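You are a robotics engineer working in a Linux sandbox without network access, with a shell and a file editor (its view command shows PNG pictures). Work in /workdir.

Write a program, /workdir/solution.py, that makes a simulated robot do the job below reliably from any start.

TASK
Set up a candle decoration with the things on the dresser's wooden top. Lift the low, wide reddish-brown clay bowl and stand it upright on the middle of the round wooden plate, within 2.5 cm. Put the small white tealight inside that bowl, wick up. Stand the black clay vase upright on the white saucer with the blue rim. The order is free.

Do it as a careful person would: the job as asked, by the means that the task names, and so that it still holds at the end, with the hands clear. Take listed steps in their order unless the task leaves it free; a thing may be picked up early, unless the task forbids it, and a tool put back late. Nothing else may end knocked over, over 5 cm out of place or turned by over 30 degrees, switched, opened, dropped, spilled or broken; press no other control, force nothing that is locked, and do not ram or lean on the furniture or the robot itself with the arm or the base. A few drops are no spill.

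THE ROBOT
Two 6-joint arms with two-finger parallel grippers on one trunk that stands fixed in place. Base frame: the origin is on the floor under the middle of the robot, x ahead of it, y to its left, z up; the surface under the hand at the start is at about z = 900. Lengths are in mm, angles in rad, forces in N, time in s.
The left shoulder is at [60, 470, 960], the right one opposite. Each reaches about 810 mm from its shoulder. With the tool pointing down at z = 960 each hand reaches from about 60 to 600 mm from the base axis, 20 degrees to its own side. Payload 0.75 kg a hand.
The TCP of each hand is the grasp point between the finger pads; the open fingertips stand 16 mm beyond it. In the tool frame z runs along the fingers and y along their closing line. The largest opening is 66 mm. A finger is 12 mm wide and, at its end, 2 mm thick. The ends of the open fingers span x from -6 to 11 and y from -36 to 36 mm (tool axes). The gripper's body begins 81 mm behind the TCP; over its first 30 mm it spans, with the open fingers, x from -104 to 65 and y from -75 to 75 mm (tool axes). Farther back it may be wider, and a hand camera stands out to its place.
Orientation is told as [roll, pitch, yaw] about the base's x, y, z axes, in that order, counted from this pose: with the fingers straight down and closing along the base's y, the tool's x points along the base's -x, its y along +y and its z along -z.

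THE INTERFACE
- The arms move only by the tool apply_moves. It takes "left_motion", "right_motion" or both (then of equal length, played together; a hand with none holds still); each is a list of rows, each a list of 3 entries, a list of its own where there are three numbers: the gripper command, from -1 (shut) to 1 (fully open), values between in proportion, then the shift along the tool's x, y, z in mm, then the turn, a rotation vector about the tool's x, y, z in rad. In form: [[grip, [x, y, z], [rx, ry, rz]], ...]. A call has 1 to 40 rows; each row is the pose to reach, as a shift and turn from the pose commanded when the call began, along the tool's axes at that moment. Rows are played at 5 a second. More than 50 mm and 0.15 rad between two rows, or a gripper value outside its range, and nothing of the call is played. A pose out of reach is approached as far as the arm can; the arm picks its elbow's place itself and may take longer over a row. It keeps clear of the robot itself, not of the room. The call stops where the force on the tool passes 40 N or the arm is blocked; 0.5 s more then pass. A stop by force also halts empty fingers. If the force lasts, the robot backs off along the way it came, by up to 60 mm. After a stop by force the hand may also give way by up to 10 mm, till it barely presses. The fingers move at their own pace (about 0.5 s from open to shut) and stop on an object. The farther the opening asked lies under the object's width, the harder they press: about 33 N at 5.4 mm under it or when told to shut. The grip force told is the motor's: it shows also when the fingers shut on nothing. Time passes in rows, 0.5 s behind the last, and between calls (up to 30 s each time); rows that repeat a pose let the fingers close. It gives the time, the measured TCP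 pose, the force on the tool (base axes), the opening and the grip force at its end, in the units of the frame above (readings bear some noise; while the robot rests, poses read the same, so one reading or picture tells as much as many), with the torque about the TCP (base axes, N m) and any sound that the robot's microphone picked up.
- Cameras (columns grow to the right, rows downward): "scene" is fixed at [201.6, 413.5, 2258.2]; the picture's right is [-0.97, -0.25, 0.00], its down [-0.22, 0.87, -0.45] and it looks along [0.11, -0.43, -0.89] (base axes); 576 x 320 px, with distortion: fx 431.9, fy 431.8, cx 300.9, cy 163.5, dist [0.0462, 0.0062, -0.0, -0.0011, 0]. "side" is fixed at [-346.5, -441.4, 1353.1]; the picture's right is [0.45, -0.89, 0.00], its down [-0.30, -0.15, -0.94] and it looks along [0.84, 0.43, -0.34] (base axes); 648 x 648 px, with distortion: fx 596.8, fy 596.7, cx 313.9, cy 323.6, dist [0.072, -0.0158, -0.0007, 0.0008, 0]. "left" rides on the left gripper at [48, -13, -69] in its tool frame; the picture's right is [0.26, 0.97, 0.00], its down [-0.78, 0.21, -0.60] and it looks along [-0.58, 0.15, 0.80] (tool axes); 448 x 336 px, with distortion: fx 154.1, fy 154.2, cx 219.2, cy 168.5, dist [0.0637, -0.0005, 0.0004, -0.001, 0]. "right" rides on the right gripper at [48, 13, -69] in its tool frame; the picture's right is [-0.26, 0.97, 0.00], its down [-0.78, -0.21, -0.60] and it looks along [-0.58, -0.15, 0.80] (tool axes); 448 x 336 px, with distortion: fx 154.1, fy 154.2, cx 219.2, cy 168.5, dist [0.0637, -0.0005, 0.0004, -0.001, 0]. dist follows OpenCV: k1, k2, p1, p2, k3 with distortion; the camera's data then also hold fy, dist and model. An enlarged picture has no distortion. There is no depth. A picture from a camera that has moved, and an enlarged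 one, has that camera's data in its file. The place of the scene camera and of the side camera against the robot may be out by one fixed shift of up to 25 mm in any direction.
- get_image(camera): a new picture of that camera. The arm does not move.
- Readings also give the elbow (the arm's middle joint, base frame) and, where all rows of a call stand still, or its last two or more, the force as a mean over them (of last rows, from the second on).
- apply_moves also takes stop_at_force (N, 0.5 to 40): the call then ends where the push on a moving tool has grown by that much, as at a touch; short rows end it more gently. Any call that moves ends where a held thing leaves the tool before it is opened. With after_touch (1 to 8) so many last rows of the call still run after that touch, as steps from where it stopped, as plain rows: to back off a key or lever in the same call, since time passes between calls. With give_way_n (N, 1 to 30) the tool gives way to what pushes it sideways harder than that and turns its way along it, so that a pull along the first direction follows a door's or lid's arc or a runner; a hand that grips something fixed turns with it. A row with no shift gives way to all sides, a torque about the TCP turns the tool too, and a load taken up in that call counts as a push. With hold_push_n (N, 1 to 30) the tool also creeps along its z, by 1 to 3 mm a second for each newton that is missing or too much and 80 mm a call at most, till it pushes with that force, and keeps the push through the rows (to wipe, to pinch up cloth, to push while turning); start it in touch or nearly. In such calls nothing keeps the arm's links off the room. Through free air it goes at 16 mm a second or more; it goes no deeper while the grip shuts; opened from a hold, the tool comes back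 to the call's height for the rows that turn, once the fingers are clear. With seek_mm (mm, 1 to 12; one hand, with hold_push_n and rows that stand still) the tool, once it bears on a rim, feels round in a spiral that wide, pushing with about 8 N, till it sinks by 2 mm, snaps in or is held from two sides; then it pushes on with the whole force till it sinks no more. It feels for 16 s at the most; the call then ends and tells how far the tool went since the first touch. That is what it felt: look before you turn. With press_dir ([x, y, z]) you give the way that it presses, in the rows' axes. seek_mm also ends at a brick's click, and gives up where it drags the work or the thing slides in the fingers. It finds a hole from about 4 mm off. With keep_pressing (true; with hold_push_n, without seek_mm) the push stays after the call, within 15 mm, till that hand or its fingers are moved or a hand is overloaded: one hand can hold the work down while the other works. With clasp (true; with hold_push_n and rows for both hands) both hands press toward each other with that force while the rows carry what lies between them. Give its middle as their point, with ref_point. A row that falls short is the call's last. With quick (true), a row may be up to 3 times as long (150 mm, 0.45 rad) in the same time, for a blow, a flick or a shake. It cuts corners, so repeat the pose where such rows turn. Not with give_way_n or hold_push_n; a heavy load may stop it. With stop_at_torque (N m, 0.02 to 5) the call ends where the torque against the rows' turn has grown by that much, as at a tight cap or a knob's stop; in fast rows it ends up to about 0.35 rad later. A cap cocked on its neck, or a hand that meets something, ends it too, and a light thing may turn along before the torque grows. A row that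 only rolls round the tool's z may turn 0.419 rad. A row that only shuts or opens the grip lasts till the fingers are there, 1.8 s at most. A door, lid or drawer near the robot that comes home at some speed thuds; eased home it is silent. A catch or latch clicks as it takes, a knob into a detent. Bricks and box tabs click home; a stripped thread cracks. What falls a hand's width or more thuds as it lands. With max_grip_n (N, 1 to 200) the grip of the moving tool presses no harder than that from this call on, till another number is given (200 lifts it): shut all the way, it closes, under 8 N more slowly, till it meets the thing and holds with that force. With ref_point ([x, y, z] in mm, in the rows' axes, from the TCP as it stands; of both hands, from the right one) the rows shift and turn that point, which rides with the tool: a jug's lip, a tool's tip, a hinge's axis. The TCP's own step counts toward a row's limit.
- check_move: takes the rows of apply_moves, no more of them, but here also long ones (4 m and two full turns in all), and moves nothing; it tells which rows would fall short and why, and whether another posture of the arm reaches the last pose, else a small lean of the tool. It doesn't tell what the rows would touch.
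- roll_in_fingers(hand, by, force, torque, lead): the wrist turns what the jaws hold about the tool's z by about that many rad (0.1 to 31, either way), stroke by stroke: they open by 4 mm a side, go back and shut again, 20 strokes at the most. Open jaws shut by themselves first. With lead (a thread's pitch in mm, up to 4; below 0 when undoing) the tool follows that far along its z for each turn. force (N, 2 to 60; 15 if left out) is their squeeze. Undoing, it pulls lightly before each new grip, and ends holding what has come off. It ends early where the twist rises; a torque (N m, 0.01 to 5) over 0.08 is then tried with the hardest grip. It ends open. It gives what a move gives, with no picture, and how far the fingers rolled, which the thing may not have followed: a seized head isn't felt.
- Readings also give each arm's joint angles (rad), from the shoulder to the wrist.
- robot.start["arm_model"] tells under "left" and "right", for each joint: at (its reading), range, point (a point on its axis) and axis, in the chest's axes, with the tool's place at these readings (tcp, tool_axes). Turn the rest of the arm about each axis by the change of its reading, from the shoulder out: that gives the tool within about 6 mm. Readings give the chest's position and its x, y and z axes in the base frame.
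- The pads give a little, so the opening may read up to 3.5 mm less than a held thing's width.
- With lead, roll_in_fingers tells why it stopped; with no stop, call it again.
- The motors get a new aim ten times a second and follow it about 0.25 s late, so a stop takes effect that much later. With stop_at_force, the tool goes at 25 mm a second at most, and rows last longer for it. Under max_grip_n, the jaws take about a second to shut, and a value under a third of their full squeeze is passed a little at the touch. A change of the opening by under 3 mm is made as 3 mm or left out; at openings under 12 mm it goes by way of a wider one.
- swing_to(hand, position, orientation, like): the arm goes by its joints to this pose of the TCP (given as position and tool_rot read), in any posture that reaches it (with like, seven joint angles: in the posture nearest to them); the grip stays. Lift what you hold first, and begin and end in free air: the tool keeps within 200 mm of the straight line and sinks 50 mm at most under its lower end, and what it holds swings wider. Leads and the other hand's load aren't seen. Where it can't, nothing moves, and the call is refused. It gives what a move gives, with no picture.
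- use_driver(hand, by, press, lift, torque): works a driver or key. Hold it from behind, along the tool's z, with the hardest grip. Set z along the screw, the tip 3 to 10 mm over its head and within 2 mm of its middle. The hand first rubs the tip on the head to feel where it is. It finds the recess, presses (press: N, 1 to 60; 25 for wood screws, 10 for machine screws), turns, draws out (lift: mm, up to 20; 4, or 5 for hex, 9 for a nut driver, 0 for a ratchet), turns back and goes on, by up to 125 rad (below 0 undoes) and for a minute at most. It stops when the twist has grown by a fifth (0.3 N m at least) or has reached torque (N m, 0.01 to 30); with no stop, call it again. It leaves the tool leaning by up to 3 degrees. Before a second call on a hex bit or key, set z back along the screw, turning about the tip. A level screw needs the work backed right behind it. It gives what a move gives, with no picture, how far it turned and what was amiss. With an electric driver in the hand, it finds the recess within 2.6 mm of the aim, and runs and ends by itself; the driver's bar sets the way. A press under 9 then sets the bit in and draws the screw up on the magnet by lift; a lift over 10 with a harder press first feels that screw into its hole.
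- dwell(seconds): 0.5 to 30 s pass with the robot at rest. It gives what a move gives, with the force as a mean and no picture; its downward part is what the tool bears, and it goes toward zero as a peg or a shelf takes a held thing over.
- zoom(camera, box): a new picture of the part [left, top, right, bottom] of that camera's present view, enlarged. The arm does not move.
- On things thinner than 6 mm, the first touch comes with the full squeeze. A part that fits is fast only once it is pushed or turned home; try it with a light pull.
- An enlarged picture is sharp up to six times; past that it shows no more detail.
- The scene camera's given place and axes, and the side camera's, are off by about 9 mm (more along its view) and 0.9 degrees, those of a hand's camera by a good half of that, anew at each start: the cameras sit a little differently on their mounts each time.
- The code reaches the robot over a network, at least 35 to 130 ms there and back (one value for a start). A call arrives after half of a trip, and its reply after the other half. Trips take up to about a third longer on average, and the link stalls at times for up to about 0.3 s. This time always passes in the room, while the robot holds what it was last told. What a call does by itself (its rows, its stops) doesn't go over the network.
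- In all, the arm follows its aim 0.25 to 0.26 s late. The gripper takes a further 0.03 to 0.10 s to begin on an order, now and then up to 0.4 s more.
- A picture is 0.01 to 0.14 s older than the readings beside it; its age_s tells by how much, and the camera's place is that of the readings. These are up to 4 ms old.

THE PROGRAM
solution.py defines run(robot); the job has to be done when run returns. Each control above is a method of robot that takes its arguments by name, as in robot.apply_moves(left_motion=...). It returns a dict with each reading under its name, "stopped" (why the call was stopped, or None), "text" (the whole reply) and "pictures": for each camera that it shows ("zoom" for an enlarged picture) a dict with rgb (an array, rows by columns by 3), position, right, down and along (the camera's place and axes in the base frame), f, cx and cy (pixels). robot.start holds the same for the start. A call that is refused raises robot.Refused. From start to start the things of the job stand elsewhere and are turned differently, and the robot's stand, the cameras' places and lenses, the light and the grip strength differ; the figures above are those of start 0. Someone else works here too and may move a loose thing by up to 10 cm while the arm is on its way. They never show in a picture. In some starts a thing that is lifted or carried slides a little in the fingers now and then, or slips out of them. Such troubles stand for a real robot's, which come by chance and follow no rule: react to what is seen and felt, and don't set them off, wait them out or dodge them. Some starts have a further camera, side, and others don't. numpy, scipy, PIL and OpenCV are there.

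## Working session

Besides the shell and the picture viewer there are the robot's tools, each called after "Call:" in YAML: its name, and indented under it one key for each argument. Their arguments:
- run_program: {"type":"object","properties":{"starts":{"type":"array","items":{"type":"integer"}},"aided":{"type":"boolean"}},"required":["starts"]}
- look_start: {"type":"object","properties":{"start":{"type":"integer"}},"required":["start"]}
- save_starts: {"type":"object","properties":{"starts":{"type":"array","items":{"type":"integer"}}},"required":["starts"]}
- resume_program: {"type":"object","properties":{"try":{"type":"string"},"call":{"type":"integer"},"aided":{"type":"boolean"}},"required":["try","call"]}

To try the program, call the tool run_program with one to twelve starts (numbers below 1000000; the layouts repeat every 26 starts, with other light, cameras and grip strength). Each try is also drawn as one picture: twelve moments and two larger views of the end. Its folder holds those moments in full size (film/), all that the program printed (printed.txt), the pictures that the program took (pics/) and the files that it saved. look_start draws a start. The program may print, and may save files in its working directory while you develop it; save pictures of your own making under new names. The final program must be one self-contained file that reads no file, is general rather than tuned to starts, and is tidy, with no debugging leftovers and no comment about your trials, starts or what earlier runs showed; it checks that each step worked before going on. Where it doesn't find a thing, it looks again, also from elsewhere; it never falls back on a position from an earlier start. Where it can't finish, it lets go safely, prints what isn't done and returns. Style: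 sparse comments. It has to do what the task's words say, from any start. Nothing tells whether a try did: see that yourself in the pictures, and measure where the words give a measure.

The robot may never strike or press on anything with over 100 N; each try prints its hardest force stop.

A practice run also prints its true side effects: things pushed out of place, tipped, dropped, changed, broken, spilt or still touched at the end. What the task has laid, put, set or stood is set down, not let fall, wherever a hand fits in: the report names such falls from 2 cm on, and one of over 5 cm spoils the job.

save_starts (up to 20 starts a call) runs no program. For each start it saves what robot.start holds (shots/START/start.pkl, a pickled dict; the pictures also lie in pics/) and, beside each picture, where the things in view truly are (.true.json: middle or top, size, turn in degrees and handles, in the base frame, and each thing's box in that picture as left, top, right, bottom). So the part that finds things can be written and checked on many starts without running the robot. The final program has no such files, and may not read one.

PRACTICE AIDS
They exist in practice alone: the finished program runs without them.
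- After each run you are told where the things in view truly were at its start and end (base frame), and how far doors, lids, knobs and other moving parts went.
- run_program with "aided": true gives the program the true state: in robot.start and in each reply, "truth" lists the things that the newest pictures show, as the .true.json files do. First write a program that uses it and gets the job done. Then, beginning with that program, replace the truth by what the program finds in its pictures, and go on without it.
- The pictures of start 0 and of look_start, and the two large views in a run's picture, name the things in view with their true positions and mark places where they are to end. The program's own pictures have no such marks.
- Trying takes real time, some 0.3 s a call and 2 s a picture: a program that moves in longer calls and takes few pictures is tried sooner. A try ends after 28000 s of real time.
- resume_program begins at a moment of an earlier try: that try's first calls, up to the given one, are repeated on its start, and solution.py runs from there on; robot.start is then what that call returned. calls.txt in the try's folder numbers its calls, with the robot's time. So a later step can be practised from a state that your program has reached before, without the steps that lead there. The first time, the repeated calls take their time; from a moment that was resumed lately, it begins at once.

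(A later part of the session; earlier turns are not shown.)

```bash
cd /workdir; cat runs/008_start4/trace.txt
```

```text
   0.0       true bowl [408.0, 204.0, 934.0] 0 [900.0, 967.0]
   0.0       true plate [570.0, 0.0, 908.0] 0 [900.0, 916.0]
   0.0       true tealight [321.0, 7.0, 908.0] 0 [900.0, 916.0]
   0.0       true vase [560.0, -260.0, 993.0] 0 [900.0, 1086.0]
   0.0       true saucer [348.0, -124.0, 908.0] 0 [900.0, 916.0]
   0.0 ## survey
   2.0 go l [ 179.9  262.1 1115. ] tilt -1 roll -60 miss [ 0.9  2.1 -2.1] F [  5. -10.   7.] gap 66.0 learnt [[0, -1, 0], [6, 0, 6]]
   5.8 go l [ 190.  470. 1115.] tilt 0 roll 0 miss [ 0.9 -0.9  2.3] F [ 8. -2.  7.] gap 66.0 learnt [[0, -1, 0], [1, 0, 0]]
   6.6 pic 0 get_image {'camera': 'left'}
   6.6 mount left [ 54.9 -11.8 -70.1] 0.99
   8.7 go r [ 179.6 -261.9 1115. ] tilt -1 roll 60 miss [ 1.3 -1.3 -1.3] F [5. 9. 6.] gap 66.0 learnt [[-6, 1, 0], [0, 0, 3]]
  12.5 go r [ 190. -470. 1115.] tilt 0 roll 0 miss [1.9 2.1 0.9] F [2. 2. 1.] gap 66.0 learnt [[7, 6, 0], [0, 0, -2]]
  13.4 pic 1 get_image {'camera': 'right'}
  13.4 mount right [ 54.6  14.3 -72.6] 1.0
  13.4 pic 2 zoom {'camera': 'scene', 'box': [149, 83, 576, 320]}
  13.4    seen plate [592.   26.7 901. ] lean [ 0.1 -0. ] shown 1.00 fit 0.73 score 0.73 err [22.  26.7  1. ]
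  13.4    seen tealight [340.8  38.9 899.9] lean [0. 0.] shown 1.00 fit 1.00 score 1.00 err [19.8 31.9 -0.1]
  13.4    seen saucer [364.7 -96.6 914.5] lean [ 0. -0.] shown 1.00 fit 1.00 score 1.00 err [16.7 27.4 14.5]
  13.4    seen vase [ 575.5 -236.2  897. ] lean [-0.1 -0. ] shown 1.00 fit 0.74 score 0.71 err [15.5 23.8 -3. ]
  13.4    seen bowl [431.9 234.6 904.2] lean [-0.2 -0. ] shown 0.77 fit 0.72 score 0.63 err [23.9 30.6  4.2]
  13.4 ## put_in_bowl left
  13.4 ## take left tealight []
  17.9 go l [ 191.   268.9 1115. ] tilt 0 roll 0 miss [ 0.1 -0.8 -2.6] F [ -5.   9. -10.] gap 66.0 learnt [[-1, -1, 2], [1, 6, 0]]
  21.1 go l [ 340.8   38.9 1019. ] tilt 0 roll 0 miss [-1.7  2.7  6.4] F [-15.  24. -12.] gap 66.0 learnt [[-1, -1, 13], [1, -10, 0]]
  21.1 pic 3 get_image {'camera': 'left'}
  21.1    seen tealight [324.2  10.  898.6] lean [0.1 0.3] shown 1.00 fit 1.00 score 1.00 err [ 3.2  3.  -1.4]
  22.4 fingers l 60 -> 60.0 0.0 miss [-1.3  2.6  4.9]
  23.4 go l [ 324.2   10.  1017.6] tilt 0 roll 0 miss [-2.3 -0.4  0.6] F [-14.  25. -12.] gap 60.0 learnt [[-4, -1, 17], [1, -13, 0]]
  23.4 pic 4 get_image {'camera': 'left'}
  23.4    seen tealight [324.3   9.4 899.2] lean [ 0.3 -0.1] shown 1.00 fit 1.00 score 1.00 err [ 3.3  2.4 -0.8]
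  25.1 go l [324.3   9.4 953.2] tilt 0 roll 0 miss [ 1.7 -1.6 -0.5] F [ 16. -27.   6.] gap 60.0 learnt [[-3, 5, 17], [1, -13, -9]]
  25.8 go l [324.3   9.4 953.2] tilt 0 roll 0 miss [ 1.9 -1.2 -0.1] F [-9. 14. -4.] gap 60.0 learnt [[-3, 5, 9], [1, -8, -9]]
  26.7 go l [324.3   9.4 953.2] tilt 0 roll 0 miss [-0.1  0.8 -0.2] F [-9. 15. -4.] gap 60.0 learnt [[-3, 5, 12], [1, -10, -9]]
  26.7 pic 5 get_image {'camera': 'left'}
  26.7    seen tealight [323.6   7.4 897.5] lean [ 0.5 -0.5] shown 1.00 fit 1.00 score 1.00 err [ 2.6  0.4 -2.5]
  28.2 go l [323.6   7.4 906.5] tilt 0 roll 0 miss [ 0.9  1.7 -3.4] F [ 3. -4.  7.] gap 60.0 learnt [[-1, 5, 12], [1, -6, -7]]
  29.0 go l [323.6   7.4 906.5] tilt 0 roll 0 miss [ 0.8  0.5 -0.5] F [ 3. -7.  6.] gap 60.0 learnt [[-1, 5, 12], [3, -5, -7]]
  29.0 pic 6 get_image {'camera': 'left'}
  29.0    seen tealight [322.6   6.4 896.7] lean [ 0.7 -0.9] shown 1.00 fit 1.00 score 1.00 err [ 1.6 -0.6 -3.3]
  31.2       true tealight [322.0, 8.0, 909.0] 0 [900.0, 917.0]
  31.2 fingers l 0 -> 36.1 33.3 miss [ 0.5 -0.7 -0.5]
  33.0       true tealight [323.0, 11.0, 939.0] 0 [931.0, 947.0]
  33.0 go l [323.    8.1 943. ] tilt 0 roll 0 miss [-1.1 -2.2  5.7] F [-2.  2. -9.] gap 36.1 learnt [[-1, -1, 7], [0, -5, -7]]
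  33.0 pic 7 get_image {'camera': 'left'}
  33.0    seen tealight [324.6   9.7 926.6] lean [ 1.1 -3.7] shown 0.67 fit 1.00 score 0.83 err [ 1.6 -1.3 -4.4]
  34.7       true tealight [321.0, 10.0, 1003.0] 0 [995.0, 1011.0]
  34.7 go l [ 323.     8.1 1005. ] tilt 0 roll 0 miss [ 0.4 -0.8  3.3] F [-14.  26. -12.] gap 36.1 learnt [[-1, -1, 1], [0, -7, -7]]
  38.9       true tealight [431.0, 233.0, 1005.0] 0 [997.0, 1013.0]
  38.9 go l [ 431.9  234.6 1005. ] tilt 0 roll 0 miss [0.  1.  0.3] F [ 17. -12.   6.] gap 36.1 learnt [[-1, -2, 1], [1, -7, -5]]
  38.9 pic 8 get_image {'camera': 'left'}
  38.9    seen tealight [432.6 233.5 994.4] lean [ 1.4 -5.3] shown 0.67 fit 0.95 score 0.79 err [ 1.6  0.5 -2.6]
  38.9    seen bowl [411.5 209.2 896.6] lean [ 2.9 -2. ] shown 0.65 fit 0.83 score 0.65 err [ 3.5  5.2 -3.4]
  40.0       true tealight [431.0, 234.0, 1005.0] 0 [997.0, 1013.0]
  40.0 go l [ 431.9  234.6 1005. ] tilt 0 roll 0 miss [-0.1  0.5  0.3] F [13. -8.  2.] gap 36.1 learnt [[-1, -4, 1], [2, -7, -4]]
  41.1       true tealight [409.0, 207.0, 1001.0] 0 [993.0, 1010.0]
  41.1 go l [ 409.5  206.3 1001.5] tilt 0 roll 0 miss [-0.8 -1.2  0.1] F [ 16. -12.   4.] gap 36.1 learnt [[-4, -4, 1], [2, -7, -4]]
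  41.1       true tealight [408.0, 207.0, 1001.0] 0 [993.0, 1009.0]
  41.1 pic 9 get_image {'camera': 'left'}
  41.1    seen tealight [410.4 207.5 991.8] lean [ 1.4 -4.7] shown 0.66 fit 0.99 score 0.82 err [ 2.4  0.5 -1.2]
  41.1    seen bowl [412.8 209.  897.8] lean [ 3.2 -1.9] shown 0.64 fit 0.82 score 0.63 err [ 4.8  5.  -2.2]
  42.2       true tealight [409.0, 206.0, 983.0] 0 [975.0, 991.0]
  42.2 go l [410.9 205.8 980.7] tilt 0 roll 0 miss [ 0.3 -0.5 -2.9] F [ 3. -2.  6.] gap 36.0 learnt [[-4, -4, 1], [2, -1, -6]]
  43.0       true tealight [410.0, 205.0, 980.0] 0 [972.0, 988.0]
  43.0 go l [410.9 205.8 980.7] tilt 0 roll 0 miss [-0.6 -0.1  0.9] F [-3.  2.  3.] gap 36.0 learnt [[-4, -4, 1], [2, -3, -6]]
  43.0 pic 10 get_image {'camera': 'left'}
  43.0    seen tealight [411.6 205.9 969.9] lean [ 1.6 -5.2] shown 0.67 fit 1.00 score 0.83 err [ 1.6  0.9 -2.1]
  43.0    seen bowl [412.  208.7 897.5] lean [ 3.3 -1.7] shown 0.69 fit 0.81 score 0.68 err [ 4.   4.7 -2.5]
  44.7       true tealight [409.0, 204.0, 949.0] 1 [941.0, 957.0]
  44.7 go l [410.3 205.4 948.4] tilt 0 roll 0 miss [ 0.4  0.7 -0.7] F [ 4. -2.  7.] gap 36.0 learnt [[-3, -4, 1], [2, -2, -5]]
  44.7 pic 11 get_image {'camera': 'left'}
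  44.7    seen tealight [410.  204.9 939.9] lean [ 3.1 -3.8] shown 0.65 fit 1.00 score 0.82 err [ 1.   0.9 -1.1]
  44.7    seen bowl [411.2 207.2 898. ] lean [ 2.9 -1.7] shown 0.65 fit 0.89 score 0.72 err [ 3.2  3.2 -2. ]
  46.4       true tealight [408.0, 202.0, 926.0] 0 [918.0, 934.0]
  46.4 go l [409.5 203.9 926.8] tilt 0 roll 0 miss [-0.   1.   0.7] F [ 3. -2.  8.] gap 36.0 learnt [[-3, -4, 1], [2, -2, -5]]
  47.8       true bowl [409.0, 204.0, 934.0] 1 [900.0, 968.0]
  47.8       true tealight [408.0, 202.0, 913.0] 1 [905.0, 922.0]
  47.8 fingers l 42.0 -> 39.0 0.0 miss [-0.   1.4  0.6]
  49.5       true bowl [408.0, 204.0, 934.0] 0 [900.0, 967.0]
  49.5       true tealight [408.0, 202.0, 913.0] 0 [905.0, 921.0]
  49.5 fingers l 0 -> 0.0 24.9 miss [-0.3  1.9  0.2]
  50.3 go l [409.5 203.9 930.8] tilt 0 roll 0 miss [-1.7  1.   0.6] F [ 1. -1. -8.] gap 0.0 learnt [[-3, -4, 1], [2, -2, -5]]
  51.7       true bowl [409.0, 204.0, 934.0] 0 [900.0, 967.0]
  51.7 fingers l 42.0 -> 41.6 0.1 miss [-2.3  1.8 -1.2]
  54.3 go l [409.5 203.9 984.8] tilt 0 roll 0 miss [-1.3  1.4 -0.3] F [-1.  2. -9.] gap 41.6 learnt [[-3, -7, 7], [2, -2, -5]]
  55.4 fingers l 66.0 -> 65.8 0.1 miss [-1.6  1.7 -0.5]
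  55.4 pic 12 get_image {'camera': 'left'}
  55.4    seen bowl [412.1 207.7 897.8] lean [ 2.5 -1. ] shown 0.91 fit 0.69 score 0.51 err [ 3.1  3.7 -2.2]
  55.4    seen bowl [411.7 207.1 897.9] lean [ 1.8 -0.5] shown 0.90 fit 0.69 score 0.47 err [ 2.7  3.1 -2.1]
  55.4    seen tealight [414.3 201.6 900.9] lean [-9.1 -7.1] shown 1.00 fit 0.96 score 0.05 err [ 6.3 -0.4 -4.1]
  55.4 ## stand left bowl
  55.4 ## take left bowl [array([592. ,  26.7, 900. ])]
  58.6 go l [ 251.   324.6 1115. ] tilt 0 roll 0 miss [-2.5  2.2 -1.1] F [10. -7.  7.] gap 65.8 learnt [[-3, -15, 7], [2, -2, 4]]
  63.0 go l [ 252.2  326.3 1115. ] tilt 36 roll -90 miss [ 1.6 -3.3  1. ] F [ 7. -1. 10.] gap 65.8 learnt [[-3, -4, 7], [-4, -2, -4]]
  64.8 go l [ 324.5  272.3 1041.9] tilt 36 roll -90 miss [ 0.1  0.8 -0.8] F [1. 1. 8.] gap 65.8 learnt [[-1, -4, 7], [-4, -2, -3]]
  64.8 pic 13 get_image {'camera': 'left'}
  64.8    seen bowl [413.1 208.9 898.1] lean [ 3.4 -0.7] shown 1.00 fit 0.60 score 0.49 err [ 4.1  4.9 -1.9]
  66.2 fingers l 36 -> 36.0 0.2 miss [ 0.6  1.4 -0.1]
  67.8 go l [355.8 247.8 988.5] tilt 36 roll -90 miss [-0.8  0.8  0.6] F [3. 1. 8.] gap 36.0 learnt [[-1, -4, 7], [-4, -7, 0]]
  67.8 pic 14 get_image {'camera': 'left'}
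  67.8    seen bowl [410.8 204.7 897.1] lean [ 3.1 -1.2] shown 0.84 fit 0.63 score 0.47 err [ 1.8  0.7 -2.9]
  69.2 go l [374.6 228.4 950.6] tilt 36 roll -90 miss [ 0.7 -2.  -0.7] F [-7.  7.  1.] gap 36.0 learnt [[-3, -4, 2], [-4, -1, 0]]
  70.0 go l [374.6 228.4 950.6] tilt 36 roll -90 miss [ 0.2 -0.4  1.3] F [-9.  8. -0.] gap 36.0 learnt [[-3, -4, 1], [-4, -2, 0]]
  70.0 pic 15 get_image {'camera': 'left'}
  70.0    seen bowl [410.1 202.6 897.5] lean [ 2.8 -1.8] shown 0.74 fit 0.63 score 0.42 err [ 1.1 -1.4 -2.5]
  72.7       true bowl [402.0, 196.0, 943.0] 14 [893.0, 992.0]
  72.7       true tealight [399.0, 199.0, 920.0] 14 [908.0, 933.0]
  72.7 fingers l 0 -> 4.0 32.9 miss [-0.1  0.6  0. ]
  74.5       true bowl [400.0, 194.0, 977.0] 14 [928.0, 1026.0]
  74.5       true tealight [397.0, 197.0, 955.0] 14 [942.0, 967.0]
  74.5 go l [374.6 227.7 986.6] tilt 36 roll -90 miss [1.3 1.5 1.5] F [  1.  -1. -14.] gap 4.0 learnt [[1, -6, 1], [-4, -2, 0]]
  74.5       true tealight [396.0, 197.0, 955.0] 14 [942.0, 967.0]
  74.5 pic 16 get_image {'camera': 'left'}
  74.5    seen bowl [412.3 189.  918.2] lean [-4.  -3.7] shown 0.74 fit 0.46 score 0.28 err [12.3 -5.  -9.8]
  79.0       true bowl [582.0, 33.0, 971.0] 13 [923.0, 1019.0]
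  79.0       true tealight [578.0, 37.0, 949.0] 13 [936.0, 961.0]
  79.0 go l [554.3  65.3 986.6] tilt 36 roll -90 miss [-0.9 -0.5  8.3] F [-20.  17.  -9.] gap 4.0 learnt [[-1, -6, 1], [-4, -13, 0]]
  81.8       true tealight [578.0, 36.0, 949.0] 13 [936.0, 961.0]
  81.8 go r [ 235.4 -306.2 1115. ] tilt 34 roll 0 miss [-0.7  3.1  0.6] F [ 0. -1.  8.] gap 66.0 learnt [[7, 6, 0], [9, 5, -7]]
  84.3       true bowl [582.0, 32.0, 971.0] 13 [923.0, 1019.0]
  84.3       true tealight [578.0, 36.0, 949.0] 13 [937.0, 961.0]
  84.3 go r [ 394.7 -157.5 1115. ] tilt 34 roll 0 miss [ 3.6 -3.6  1.1] F [-9. -8. -7.] gap 66.0 learnt [[7, 6, -1], [0, 5, -7]]
  84.3 pic 17 zoom {'camera': 'right', 'box': [132, 12, 338, 167]}
  84.3    seen bowl [586.   19.4 931.4] lean [-7. -6.] shown 1.00 fit 0.50 score 0.41 err [  4.  -12.6   8.4]
  84.3    seen plate [569.8  -3.  889.4] lean [1.1 2.5] shown 0.80 fit 1.00 score 0.90 err [ -0.2  -3.  -10.6]
  86.0       true bowl [564.0, 10.0, 970.0] 13 [921.0, 1018.0]
  86.0       true tealight [560.0, 13.0, 947.0] 13 [935.0, 960.0]
  86.0 go l [540.9  42.6 978.3] tilt 36 roll -90 miss [ 2.1 -0.7  1.7] F [-18.  18.  -7.] gap 4.0 learnt [[0, -6, -7], [-4, -10, 0]]
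  86.8       true bowl [566.0, 8.0, 971.0] 13 [922.0, 1020.0]
  86.8       true tealight [562.0, 11.0, 948.0] 13 [936.0, 961.0]
  86.8 go l [540.9  42.6 978.3] tilt 36 roll -90 miss [0.3 0.9 1. ] F [-18.  17.  -8.] gap 4.0 learnt [[0, -6, -6], [-4, -12, 0]]
  86.8       true bowl [566.0, 8.0, 971.0] 13 [922.0, 1019.0]
  86.8 pic 18 zoom {'camera': 'right', 'box': [122, 0, 341, 165]}
  86.8    seen bowl [567.1  -5.  930.9] lean [-7.5 -5.9] shown 1.00 fit 0.51 score 0.40 err [  1.1 -13.    8.9]
  86.8    seen plate [569.1  -3.4 888.6] lean [1.1 2.5] shown 0.75 fit 1.00 score 0.88 err [ -0.9  -3.4 -11.4]
  88.0       true bowl [566.0, 8.0, 956.0] 13 [908.0, 1004.0]
  88.0       true tealight [562.0, 11.0, 934.0] 13 [921.0, 946.0]
  88.0 go l [544.5  42.5 965.1] tilt 36 roll -90 miss [3.8 1.  1.7] F [ 5. -6.  8.] gap 4.0 learnt [[0, -6, -6], [0, -8, -8]]
  88.8       true bowl [570.0, 7.0, 958.0] 14 [909.0, 1006.0]
  88.8       true tealight [566.0, 11.0, 935.0] 14 [923.0, 948.0]
  88.8 go l [544.5  42.5 965.1] tilt 36 roll -90 miss [-0.   1.5  0.6] F [-3.  2.  0.] gap 4.0 learnt [[0, -6, -2], [1, -12, -8]]
  88.8       true bowl [570.0, 7.0, 958.0] 14 [909.0, 1007.0]
  88.8       true tealight [567.0, 11.0, 936.0] 14 [923.0, 948.0]
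  88.8 pic 19 zoom {'camera': 'right', 'box': [124, 0, 339, 161]}
  88.8    seen bowl [578.2   1.2 912.6] lean [ -1.5 -10.7] shown 1.00 fit 0.42 score 0.35 err [ 8.2 -5.8  3.6]
  88.8    seen plate [568.6  -3.6 888.1] lean [1.  2.6] shown 0.74 fit 1.00 score 0.88 err [ -1.4  -3.6 -11.9]
  90.1       true bowl [562.0, 4.0, 964.0] 14 [915.0, 1014.0]
  90.1       true tealight [558.0, 8.0, 942.0] 14 [929.0, 955.0]
  90.1 go l [536.   35.8 964.5] tilt 36 roll -90 miss [-0.6 -2.3 -6.3] F [ 21. -18.  -0.] gap 4.0 learnt [[-2, 4, -2], [1, -12, -12]]
  90.8       true bowl [560.0, 3.0, 960.0] 14 [910.0, 1009.0]
  90.8       true tealight [557.0, 6.0, 937.0] 14 [925.0, 950.0]
  90.8 go l [536.   35.8 964.5] tilt 36 roll -90 miss [ 0.4 -0.6 -1.7] F [-12.  12.  -4.] gap 4.0 learnt [[-2, 4, -4], [1, -8, -12]]
  90.8       true bowl [560.0, 2.0, 959.0] 14 [910.0, 1008.0]
  90.8       true tealight [557.0, 6.0, 937.0] 14 [924.0, 949.0]
  90.8 pic 20 zoom {'camera': 'right', 'box': [125, 0, 339, 161]}
  90.8    seen bowl [569.6  -1.9 911.5] lean [ -1.6 -10.2] shown 1.00 fit 0.40 score 0.33 err [ 9.6 -3.9  1.5]
  90.8 SETBACK the bowl is not where it was
  90.8 ## recover
  92.8       true bowl [566.0, -1.0, 950.0] 0 [916.0, 983.0]
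  92.8       true tealight [559.0, 4.0, 929.0] 0 [921.0, 937.0]
  92.8 fingers l 29.0 -> 29.2 0.0 miss [ 0.4  0.8 -2.1]
  94.9 go l [ 504.9   63.  1023. ] tilt 36 roll -90 miss [  0.    1.1 -10.6] F [ 16. -15.   2.] gap 29.2 learnt [[-2, 14, -4], [1, -8, -6]]
  94.9 ## survey
  98.9 go l [ 237.1  308.  1115. ] tilt 36 roll -90 miss [-2.9  1.3  0.9] F [ 5. -6.  6.] gap 29.2 learnt [[-2, 2, -4], [-1, -8, 0]]
 103.7 go l [ 190.  470. 1115.] tilt 0 roll 0 miss [ 0.1 -0.5 -3.3] F [-5. -2. -9.] gap 29.2 learnt [[-2, 2, 3], [-4, -2, 0]]
 105.7 fingers l 66.0 -> 66.0 0.1 miss [-0.1  0.1 -1.6]
 108.3 go r [ 235.4 -306.2 1115. ] tilt 34 roll 0 miss [ 1.3 -2.5 -0.4] F [4. 7. 7.] gap 66.0 learnt [[-2, 4, -1], [0, 5, -4]]
 111.0 go r [ 190. -470. 1115.] tilt 0 roll 0 miss [-2.1 -0.9 -3.4] F [-4.  2. -6.] gap 66.0 learnt [[-7, 4, 9], [0, 2, -4]]
 111.8 pic 21 zoom {'camera': 'scene', 'box': [149, 83, 576, 320]}
 111.8    seen bowl [589.4  27.1 907.6] lean [-0.1  0. ] shown 1.00 fit 0.58 score 0.46 err [23.4 28.1 -8.4]
 111.8 ## stand left bowl
 111.8 ## take left bowl [array([568.6,  -3.6, 900. ])]
 116.8 go l [ 244.1  316.  1115. ] tilt 36 roll -90 miss [ 2.3 -0.9  1.6] F [ 4. -0.  8.] gap 66.0 learnt [[0, 10, 3], [-4, -2, -8]]
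 120.6 go l [ 506.    96.9 1041.9] tilt 36 roll -90 miss [-1.   0.4  0.9] F [-15.  13.  -6.] gap 66.0 learnt [[0, 10, 6], [-4, -6, -8]]
 120.6 pic 22 get_image {'camera': 'left'}
 120.6    seen bowl [567.8   0.6 909.7] lean [ 3.5 -1.3] shown 0.76 fit 0.61 score 0.46 err [ 1.8  1.6 -6.3]
< truncated lines 177-418 >
...l 0 miss [ 1.2 -1.3 -0.5] F [ -6.   1. -10.] gap 66.0 learnt [[-3, 0, 1], [1, 7, 1]]
 381.4 go l [ 219.   290.2 1115. ] tilt 34 roll 0 miss [ 1.9 -0.4 -1. ] F [-0.  2.  7.] gap 65.7 learnt [[-2, 4, 5], [-1, 6, -4]]
 384.0 go l [ 358.2  133.  1115. ] tilt 34 roll 0 miss [ 1.3 -0.4  5.8] F [-11.   9.  -8.] gap 65.7 learnt [[-2, 4, -4], [0, 4, -4]]
 384.0 pic 61 get_image {'camera': 'left'}
 384.0    seen tealight [ 331.2   32.3 1011. ] lean [-2.4  1.6] shown 1.00 fit 0.61 score 0.61 err [-245.8   30.3   90. ]
 387.1 go l [ 219.   290.2 1115. ] tilt 34 roll 0 miss [-1.9  1.9  0.1] F [ 5. -7.  7.] gap 65.7 learnt [[-2, -7, -4], [0, 4, 2]]
 390.1 go l [ 190.  470. 1115.] tilt 0 roll 0 miss [-1.8  0.1 -3.4] F [ -5.  -2. -11.] gap 65.7 learnt [[-2, -7, 6], [1, 2, 2]]
 392.8 go r [ 298.6 -495.9 1115. ] tilt 34 roll 0 miss [3.  2.2 1.8] F [ 6. -4.  7.] gap 66.0 learnt [[5, 8, 1], [1, 7, -7]]
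 393.6 go r [ 288.7 -494.9 1115. ] tilt 34 roll 0 miss [-1.8  1.4 -0.3] F [ 7. -3.  6.] gap 66.0 learnt [[5, 1, 1], [5, 7, -3]]
 393.6 pic 62 get_image {'camera': 'right'}
 393.6    seen tealight [ 502.3 -430.8  954.6] lean [ 1.2 -1. ] shown 1.00 fit 0.42 score 0.42 err [ -74.7 -432.8   33.6]
 393.6 SETBACK can't find the tealight
 393.6 ## recover
 393.6 ## survey
 396.1 go r [ 190. -470. 1115.] tilt 0 roll 0 miss [-0.4 -0.2 -1.8] F [-7. -2. -9.] gap 66.0 learnt [[5, 1, 5], [3, 8, -3]]
 396.9 pic 63 zoom {'camera': 'scene', 'box': [149, 83, 576, 320]}
 396.9    seen tealight [ 369.  -140.2  900.7] lean [0. 0.] shown 1.00 fit 0.29 score 0.29 err [-208.  -142.2  -20.3]
 399.1 go r [ 297.3 -433.9 1115. ] tilt 34 roll 0 miss [ 1.6 -1.  -0.1] F [ 6. -1.  8.] gap 66.0 learnt [[5, 7, 5], [-1, 8, -6]]
 400.1 go r [ 257.7 -439.9 1115. ] tilt 34 roll 0 miss [-1.5 -0.8 -0.7] F [6. 4. 7.] gap 66.0 learnt [[3, 1, 5], [-1, 8, -2]]
 400.1 pic 64 get_image {'camera': 'right'}
 400.1    seen tealight [ 314.3 -230.2  984. ] lean [ 3.3 -4.3] shown 1.00 fit 0.51 score 0.51 err [-262.7 -232.2   63. ]
 402.5 go r [ 190. -470. 1115.] tilt 0 roll 0 miss [-1.2 -0.5  1.4] F [-5. -2. -9.] gap 66.0 learnt [[0, 1, 4], [-1, 2, -2]]
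 406.1 go l [ 247.   319.6 1115. ] tilt 34 roll 0 miss [ 0.4 -1.8  2.4] F [-0.  2.  8.] gap 65.7 learnt [[-5, -7, 6], [1, 5, -5]]
 407.4 go l [ 317.1  263.2 1115. ] tilt 34 roll 0 miss [0.8 0.2 2.7] F [-7.  7. -7.] gap 65.7 learnt [[-4, -7, 2], [1, 4, -5]]
 407.4 pic 65 get_image {'camera': 'left'}
 407.4    seen tealight [335.9  18.4 966.1] lean [-5.4 -0.9] shown 1.00 fit 0.58 score 0.58 err [-241.1   16.4   45.1]
 409.3 go l [ 247.   319.6 1115. ] tilt 34 roll 0 miss [-1.2 -0.9 -3. ] F [ 4. -8.  7.] gap 65.7 learnt [[-4, -5, 2], [-4, 4, 0]]
 412.1 go l [ 190.  470. 1115.] tilt 0 roll 0 miss [-1.3  0.8 -1.1] F [ -4.  -2. -12.] gap 65.7 learnt [[-4, -5, 7], [1, 1, 0]]
 415.6 go r [ 247.  -319.6 1115. ] tilt 34 roll 0 miss [1.2 1.6 0.8] F [-1. -1.  7.] gap 66.0 learnt [[0, 1, 4], [1, 8, -7]]
 417.6 go r [ 356.1 -231.8 1115. ] tilt 34 roll 0 miss [ 0.7 -0.7  4.9] F [-8. -5. -6.] gap 66.0 learnt [[0, 1, -1], [-1, 3, -7]]
 417.6 pic 66 get_image {'camera': 'right'}
 417.6    seen tealight [ 507.  -397.4  942.7] lean [-0.9 -1.5] shown 0.66 fit 0.68 score 0.57 err [ -70.  -399.4   21.7]
 420.1 go r [ 247.  -319.6 1115. ] tilt 34 roll 0 miss [-0.7 -1.5 -1. ] F [8. 3. 7.] gap 66.0 learnt [[-2, -4, -1], [-1, 3, -2]]
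 422.9 go r [ 190. -470. 1115.] tilt 0 roll 0 miss [ 0.1 -0.4 -2.8] F [-6.  2. -9.] gap 66.0 learnt [[-5, -4, 5], [-1, 8, -2]]
 426.6 go l [ 219.   290.2 1115. ] tilt 34 roll 0 miss [ 2.5 -1.2  1.3] F [1. 3. 7.] gap 65.7 learnt [[0, -5, 7], [1, 9, -8]]
 429.2 go l [ 358.2  133.  1115. ] tilt 34 roll 0 miss [-1.2  1.7  5.4] F [-9.  8. -9.] gap 65.7 learnt [[0, -5, 7], [1, -1, -8]]
 429.2 pic 67 get_image {'camera': 'left'}
 429.2    seen tealight [ 332.5   32.1 1011.7] lean [-2.3  1.6] shown 1.00 fit 0.64 score 0.64 err [-244.5   30.1   90.7]
 432.2 go l [ 219.   290.2 1115. ] tilt 34 roll 0 miss [-1.  -0.9 -5.3] F [ 4. -8.  7.] gap 65.7 learnt [[0, 0, 7], [1, -1, 0]]
 435.2 go l [ 190.  470. 1115.] tilt 0 roll 0 miss [ 0.  -0.6  0.3] F [ -6.  -2. -11.] gap 65.7 learnt [[0, 0, 7], [-3, -1, 0]]
 437.9 go r [ 298.6 -495.9 1115. ] tilt 34 roll 0 miss [0.6 0.8 0.2] F [6. 1. 8.] gap 66.0 learnt [[-2, -2, 5], [-1, 8, -4]]
 438.7 go r [ 288.7 -494.9 1115. ] tilt 34 roll 0 miss [-1.3  1.3 -0. ] F [ 7. -3.  7.] gap 66.0 learnt [[-2, -8, 5], [3, 8, 0]]
 438.7 pic 68 get_image {'camera': 'right'}
 438.7    seen tealight [ 505.8 -429.8  952.4] lean [ 1.3 -1.1] shown 1.00 fit 0.43 score 0.43 err [ -71.2 -431.8   31.4]
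 438.7 SETBACK can't find the tealight
 438.7 ## recover
 438.7 ## survey
 441.2 go r [ 190. -470. 1115.] tilt 0 roll 0 miss [-1.1  0.4 -0.5] F [ -6.  -2. -10.] gap 66.0 learnt [[-2, -8, 8], [5, 5, 0]]
 442.0 pic 69 zoom {'camera': 'scene', 'box': [149, 83, 576, 320]}
 442.0    seen tealight [ 369.  -140.2  900.7] lean [0. 0.] shown 1.00 fit 0.29 score 0.29 err [-208.  -142.2  -20.3]
 444.2 go r [ 297.3 -433.9 1115. ] tilt 34 roll 0 miss [ 2.9 -0.8  0.3] F [ 6. -2.  8.] gap 66.0 learnt [[-2, 3, 8], [1, 5, -7]]
 445.1 go r [ 257.7 -439.9 1115. ] tilt 34 roll 0 miss [-1.4  0.6 -1.7] F [ 5. -3.  7.] gap 66.0 learnt [[1, -1, 8], [1, 5, -2]]
 445.1 pic 70 get_image {'camera': 'right'}
 445.1    seen tealight [ 302.9 -242.9  995.8] lean [ 3.6 -3.8] shown 1.00 fit 0.54 score 0.54 err [-274.1 -244.9   74.8]
 447.6 go r [ 190. -470. 1115.] tilt 0 roll 0 miss [-1.3 -1.2  1.9] F [ -5.   2. -11.] gap 66.0 learnt [[-6, -1, 6], [1, -3, -2]]
 451.1 go l [ 247.   319.6 1115. ] tilt 34 roll 0 miss [ 2.4 -1.4  2.6] F [4. 0. 8.] gap 65.7 learnt [[1, 0, 7], [-3, 7, -10]]
 452.5 go l [ 317.1  263.2 1115. ] tilt 34 roll 0 miss [ 1.6 -1.1  4. ] F [-6.  7. -7.] gap 65.7 learnt [[1, 0, -3], [-2, 9, -10]]
 452.5 pic 71 get_image {'camera': 'left'}
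 452.5    seen tealight [336.6  14.3 962.5] lean [-5.6 -0.4] shown 1.00 fit 0.58 score 0.58 err [-240.4   12.3   41.5]
 454.3 go l [ 247.   319.6 1115. ] tilt 34 roll 0 miss [-1.   0.1 -4.5] F [ 5. -7.  7.] gap 65.7 learnt [[1, 1, -3], [-2, 9, -2]]
 457.1 go l [ 190.  470. 1115.] tilt 0 roll 0 miss [-1.1  2.  -1.1] F [ -6.  -2. -11.] gap 65.7 learnt [[1, 1, 2], [10, 6, -2]]
 460.7 go r [ 247.  -319.6 1115. ] tilt 34 roll 0 miss [ 1.4  1.2 -0.6] F [-0. -2.  6.] gap 66.0 learnt [[-6, -1, 6], [1, 4, -5]]
 462.7 go r [ 356.1 -231.8 1115. ] tilt 34 roll 0 miss [-0.3  2.3  3.7] F [-8. -6. -6.] gap 66.0 learnt [[-6, -1, -1], [1, 4, -5]]
 462.7 pic 72 get_image {'camera': 'right'}
 462.7    seen tealight [ 503.3 -395.7  946.8] lean [-1.2 -1.4] shown 0.67 fit 0.69 score 0.57 err [ -73.7 -397.7   25.8]
 465.1 go r [ 247.  -319.6 1115. ] tilt 34 roll 0 miss [-0.8  0.2 -2.9] F [7. 3. 7.] gap 66.0 learnt [[-6, -1, -1], [4, 4, 0]]
 467.9 go r [ 190. -470. 1115.] tilt 0 roll 0 miss [-1.4  0.5 -0.3] F [ -7.   2. -10.] gap 66.0 learnt [[-3, -1, 2], [4, -1, 0]]
 471.7 go l [ 219.   290.2 1115. ] tilt 34 roll 0 miss [ 0.5 -1.   1.6] F [2. 2. 8.] gap 65.7 learnt [[0, 1, 2], [10, 9, -6]]
 474.2 go l [ 358.2  133.  1115. ] tilt 34 roll 0 miss [-5.3 -0.2  4.5] F [ -9.  10. -11.] gap 65.7 learnt [[0, 1, 6], [10, -4, -6]]
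 474.2 pic 73 get_image {'camera': 'left'}
 474.2    seen tealight [341.4  16.7 997.9] lean [-3.8 -0.6] shown 1.00 fit 0.65 score 0.65 err [-235.6   14.7   76.9]
 477.3 go l [ 219.   290.2 1115. ] tilt 34 roll 0 miss [0.2 1.4 0.3] F [ 7. -5.  7.] gap 65.7 learnt [[4, -3, 6], [10, -4, -5]]
 480.3 go l [ 190.  470. 1115.] tilt 0 roll 0 miss [ 0.5 -1.3 -0.3] F [ -6.  -2. -12.] gap 65.7 learnt [[4, -3, 6], [2, -2, -5]]
 483.0 go r [ 298.6 -495.9 1115. ] tilt 34 roll 0 miss [2.3 0.7 2.9] F [ 6. -1.  8.] gap 66.0 learnt [[0, 5, 2], [4, -1, -9]]
 483.8 go r [ 288.7 -494.9 1115. ] tilt 34 roll 0 miss [-1.4 -0.2 -0.3] F [7. 0. 7.] gap 66.0 learnt [[0, 0, 2], [2, -1, -5]]
 483.8 pic 74 get_image {'camera': 'right'}
 483.8    seen tealight [ 503.5 -429.7  953.7] lean [ 1.6 -1. ] shown 1.00 fit 0.42 score 0.42 err [ -73.5 -431.7   32.7]
 483.8 SETBACK can't find the tealight
 483.8 ## recover
 483.8 ## survey
 486.2 go r [ 190. -470. 1115.] tilt 0 roll 0 miss [-1.2  0.1 -0.7] F [ -6.  -2. -10.] gap 66.0 learnt [[0, 0, 6], [3, -4, -5]]
 487.0 pic 75 zoom {'camera': 'scene', 'box': [149, 83, 576, 320]}
 487.0    seen tealight [ 368.9 -140.2  900.7] lean [0. 0.] shown 1.00 fit 0.30 score 0.30 err [-208.1 -142.2  -20.3]
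 489.2 go r [ 297.3 -433.9 1115. ] tilt 34 roll 0 miss [ 2.1 -1.8 -1.8] F [ 8. -1.  8.] gap 66.0 learnt [[0, 8, 6], [-4, -4, -6]]
 490.2 go r [ 257.7 -439.9 1115. ] tilt 34 roll 0 miss [-2.  -0.2  0.2] F [5. 3. 7.] gap 66.0 learnt [[1, -1, 6], [-4, -4, -3]]
 490.2 pic 76 get_image {'camera': 'right'}
 490.2    seen tealight [ 304.8 -241.3  993.6] lean [ 3.7 -3.7] shown 1.00 fit 0.56 score 0.56 err [-272.2 -243.3   72.6]
 492.6 go r [ 190. -470. 1115.] tilt 0 roll 0 miss [ 1.4 -0.6 -0.8] F [ -5.  -2. -10.] gap 66.0 learnt [[-3, -1, 5], [-4, 2, -3]]
 496.2 go l [ 247.   319.6 1115. ] tilt 34 roll 0 miss [-0.  -3.  -1.2] F [1. 3. 7.] gap 65.7 learnt [[-4, -3, 6], [2, 7, -7]]
 497.6 go l [ 317.1  263.2 1115. ] tilt 34 roll 0 miss [1.4 0.6 4. ] F [-5.  7. -8.] gap 65.7 learnt [[-1, -3, 0], [2, 5, -7]]
 497.6 pic 77 get_image {'camera': 'left'}
 497.6    seen tealight [335.9  17.8 965.6] lean [-5.6 -1.3] shown 1.00 fit 0.58 score 0.58 err [-241.1   15.8   44.6]
 499.4 go l [ 247.   319.6 1115. ] tilt 34 roll 0 miss [ 0.9  1.  -4.2] F [ 8. -3.  6.] gap 65.7 learnt [[-1, 1, 0], [7, 5, -1]]
 502.1 go l [ 190.  470. 1115.] tilt 0 roll 0 miss [-1.3  0.9 -1.9] F [ -4.  -2. -11.] gap 65.7 learnt [[-1, 1, 6], [12, 2, -1]]
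 505.7 go r [ 247.  -319.6 1115. ] tilt 34 roll 0 miss [-0.   4.   1.9] F [ 1. -1.  7.] gap 66.0 learnt [[-3, -1, 5], [6, 10, -11]]
 507.7 go r [ 356.1 -231.8 1115. ] tilt 34 roll 0 miss [ 0.8 -3.7  5.6] F [-7. -5. -8.] gap 66.0 learnt [[-3, -1, 4], [-1, -1, -11]]
 507.7 pic 78 get_image {'camera': 'right'}
 507.7    seen tealight [ 506.  -395.5  944.4] lean [-1.2 -1.7] shown 0.62 fit 0.71 score 0.57 err [ -71.  -397.5   23.4]
 510.1 go r [ 247.  -319.6 1115. ] tilt 34 roll 0 miss [-2.   0.1 -2.7] F [8. 1. 7.] gap 66.0 learnt [[2, -3, 4], [-1, -1, -4]]
 512.9 go r [ 190. -470. 1115.] tilt 0 roll 0 miss [ 0.8 -1.  -2. ] F [ -6.   2. -10.] gap 66.0 learnt [[-4, -3, 6], [-1, 6, -4]]
 516.7 go l [ 219.   290.2 1115. ] tilt 34 roll 0 miss [ 0.1 -1.5  0.9] F [1. 3. 7.] gap 65.7 learnt [[-4, 1, 6], [12, 6, -5]]
 519.3 go l [ 358.2  133.  1115. ] tilt 34 roll 0 miss [0.1 1.  5.7] F [-8. 11. -8.] gap 65.7 learnt [[-3, 1, 3], [12, -1, -5]]
 519.3 pic 79 get_image {'camera': 'left'}
 519.3    seen tealight [ 331.8   32.2 1011.3] lean [-2.7  1.2] shown 1.00 fit 0.61 score 0.61 err [-245.2   30.2   90.3]
 522.3 go l [ 219.   290.2 1115. ] tilt 34 roll 0 miss [-4.1 -0.9  0.1] F [ 7. -3.  8.] gap 65.7 learnt [[-3, -7, 3], [0, -1, -1]]
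 525.3 go l [ 190.  470. 1115.] tilt 0 roll 0 miss [-0.4 -0.5 -0.4] F [ -6.  -2. -11.] gap 65.7 learnt [[-3, -7, 5], [-3, -2, -1]]
 528.0 go r [ 298.6 -495.9 1115. ] tilt 34 roll 0 miss [ 1.3  1.3 -1.5] F [7. 1. 8.] gap 66.0 learnt [[0, 2, 6], [-1, 6, -4]]
 528.8 go r [ 288.7 -494.9 1115. ] tilt 34 roll 0 miss [-1.8  2.1 -0.7] F [ 7. -3.  6.] gap 66.0 learnt [[0, -5, 6], [6, 6, 1]]
 528.8 pic 80 get_image {'camera': 'right'}
 528.8    seen tealight [ 535.  -423.7  932.1] lean [ 1.5 -1.5] shown 1.00 fit 0.45 score 0.45 err [ -42.  -425.7   11.1]
 528.8 SETBACK can't find the tealight
 528.8 ## recover
 528.8 ## survey
 531.2 go r [ 190. -470. 1115.] tilt 0 roll 0 miss [-0.2 -0.2  0.6] F [ -6.  -2. -10.] gap 66.0 learnt [[0, -5, 5], [5, 4, 1]]
 532.0 pic 81 zoom {'camera': 'scene', 'box': [149, 83, 576, 320]}
 532.0    seen tealight [ 369.  -140.2  900.7] lean [0. 0.] shown 1.00 fit 0.29 score 0.29 err [-208.  -142.2  -20.3]
 534.2 go r [ 297.3 -433.9 1115. ] tilt 34 roll 0 miss [3.  1.  1.4] F [ 7. -0.  8.] gap 66.0 learnt [[0, 5, 5], [6, 4, -8]]
 535.2 go r [ 257.7 -439.9 1115. ] tilt 34 roll 0 miss [-2.  -0.7 -1.8] F [5. 2. 6.] gap 66.0 learnt [[0, -2, 5], [5, 4, 0]]
 535.2 pic 82 get_image {'camera': 'right'}
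 535.2    seen tealight [ 304.6 -241.5  994.4] lean [ 3.8 -3.7] shown 1.00 fit 0.56 score 0.56 err [-272.4 -243.5   73.4]
 537.7 go r [ 190. -470. 1115.] tilt 0 roll 0 miss [-1.   0.7 -1.2] F [-6.  2. -9.] gap 66.0 learnt [[5, -2, 10], [5, 2, 0]]
 541.2 go l [ 247.   319.6 1115. ] tilt 34 roll 0 miss [ 2.9  0.1 -0.3] F [-1.  2.  6.] gap 65.7 learnt [[4, -7, 5], [-3, 6, -5]]
 542.6 go l [ 317.1  263.2 1115. ] tilt 34 roll 0 miss [ 1.6 -1.5  3.5] F [-7.  7. -7.] gap 65.7 learnt [[4, -7, -5], [-3, 10, -5]]
 542.6 pic 83 get_image {'camera': 'left'}
 542.6    seen tealight [335.3  17.7 964.8] lean [-5.5 -0.5] shown 1.00 fit 0.58 score 0.58 err [-241.7   15.7   43.8]
 544.6 go l [ 247.   319.6 1115. ] tilt 34 roll 0 miss [ 0.8 -1.2 -3.2] F [ 7. -3.  7.] gap 65.7 learnt [[4, 1, -5], [-3, 10, -3]]
 547.6 go l [ 190.  470. 1115.] tilt 0 roll 0 miss [-2.2  2.7 -2.2] F [-4. -2. -7.] gap 65.7 learnt [[4, 1, 4], [13, 4, -3]]
 551.2 go r [ 247.  -319.6 1115. ] tilt 34 roll 0 miss [2.  1.5 1.2] F [ 0. -3.  6.] gap 66.0 learnt [[5, -2, 10], [4, 10, -8]]
 553.2 go r [ 356.1 -231.8 1115. ] tilt 34 roll 0 miss [-0.2 -0.3  6.4] F [-8. -6. -6.] gap 66.0 learnt [[5, -2, 4], [4, 3, -8]]
 553.2 pic 84 get_image {'camera': 'right'}
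 553.2    seen tealight [ 505.4 -396.2  945.3] lean [-2.  -1.3] shown 0.64 fit 0.69 score 0.56 err [ -71.6 -398.2   24.3]
 555.6 go r [ 247.  -319.6 1115. ] tilt 34 roll 0 miss [ 0.7 -1.4 -1. ] F [8. 2. 6.] gap 66.0 learnt [[5, -2, 4], [4, 3, -5]]
 558.4 go r [ 190. -470. 1115.] tilt 0 roll 0 miss [-0.3 -2.4  0.2] F [ -5.   2. -10.] gap 66.0 learnt [[-10, -2, 4], [4, 2, -5]]
 562.2 go l [ 219.   290.2 1115. ] tilt 34 roll 0 miss [-0.8  0.5  0.6] F [2. 2. 7.] gap 65.7 learnt [[3, 1, 4], [13, 0, -2]]
 564.9 go l [ 358.2  133.  1115. ] tilt 34 roll 0 miss [-3.5 -4.3  2.5] F [-8. 11. -8.] gap 65.7 learnt [[3, 1, -1], [13, 0, -2]]
 564.9 pic 85 get_image {'camera': 'left'}
 564.9    seen tealight [ 329.5   42.3 1019.1] lean [-1.6  1.2] shown 1.00 fit 0.64 score 0.64 err [-247.5   40.3   98.1]
 567.9 go l [ 219.   290.2 1115. ] tilt 34 roll 0 miss [-2.  -0.6  0.7] F [ 3. -8.  8.] gap 65.7 learnt [[-3, -3, -1], [13, 0, -1]]
 570.9 go l [ 190.  470. 1115.] tilt 0 roll 0 miss [-1.2 -1.2 -2.5] F [ -5.  -2. -12.] gap 65.7 learnt [[-3, -3, 7], [6, 0, -1]]
 573.7 go r [ 298.6 -495.9 1115. ] tilt 34 roll 0 miss [ 3.3  1.5 -0.8] F [5. 2. 7.] gap 66.0 learnt [[-4, 10, 4], [4, 2, -11]]
 574.5 go r [ 288.7 -494.9 1115. ] tilt 34 roll 0 miss [-3.3  0.8  0.1] F [ 6. -2.  6.] gap 66.0 learnt [[-4, -3, 4], [6, 2, -4]]
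 574.5 pic 86 get_image {'camera': 'right'}
 574.5    seen tealight [ 503.1 -430.7  954. ] lean [ 1.4 -0.8] shown 1.00 fit 0.43 score 0.43 err [ -73.9 -432.7   33. ]
 574.5 SETBACK can't find the tealight
 574.5 ## recover
 577.1 go r [ 190. -470. 1115.] tilt 0 roll 0 miss [ 1.2  0.2 -0.2] F [-6. -2. -9.] gap 66.0 learnt [[-4, -3, 2], [7, 7, -4]]
```

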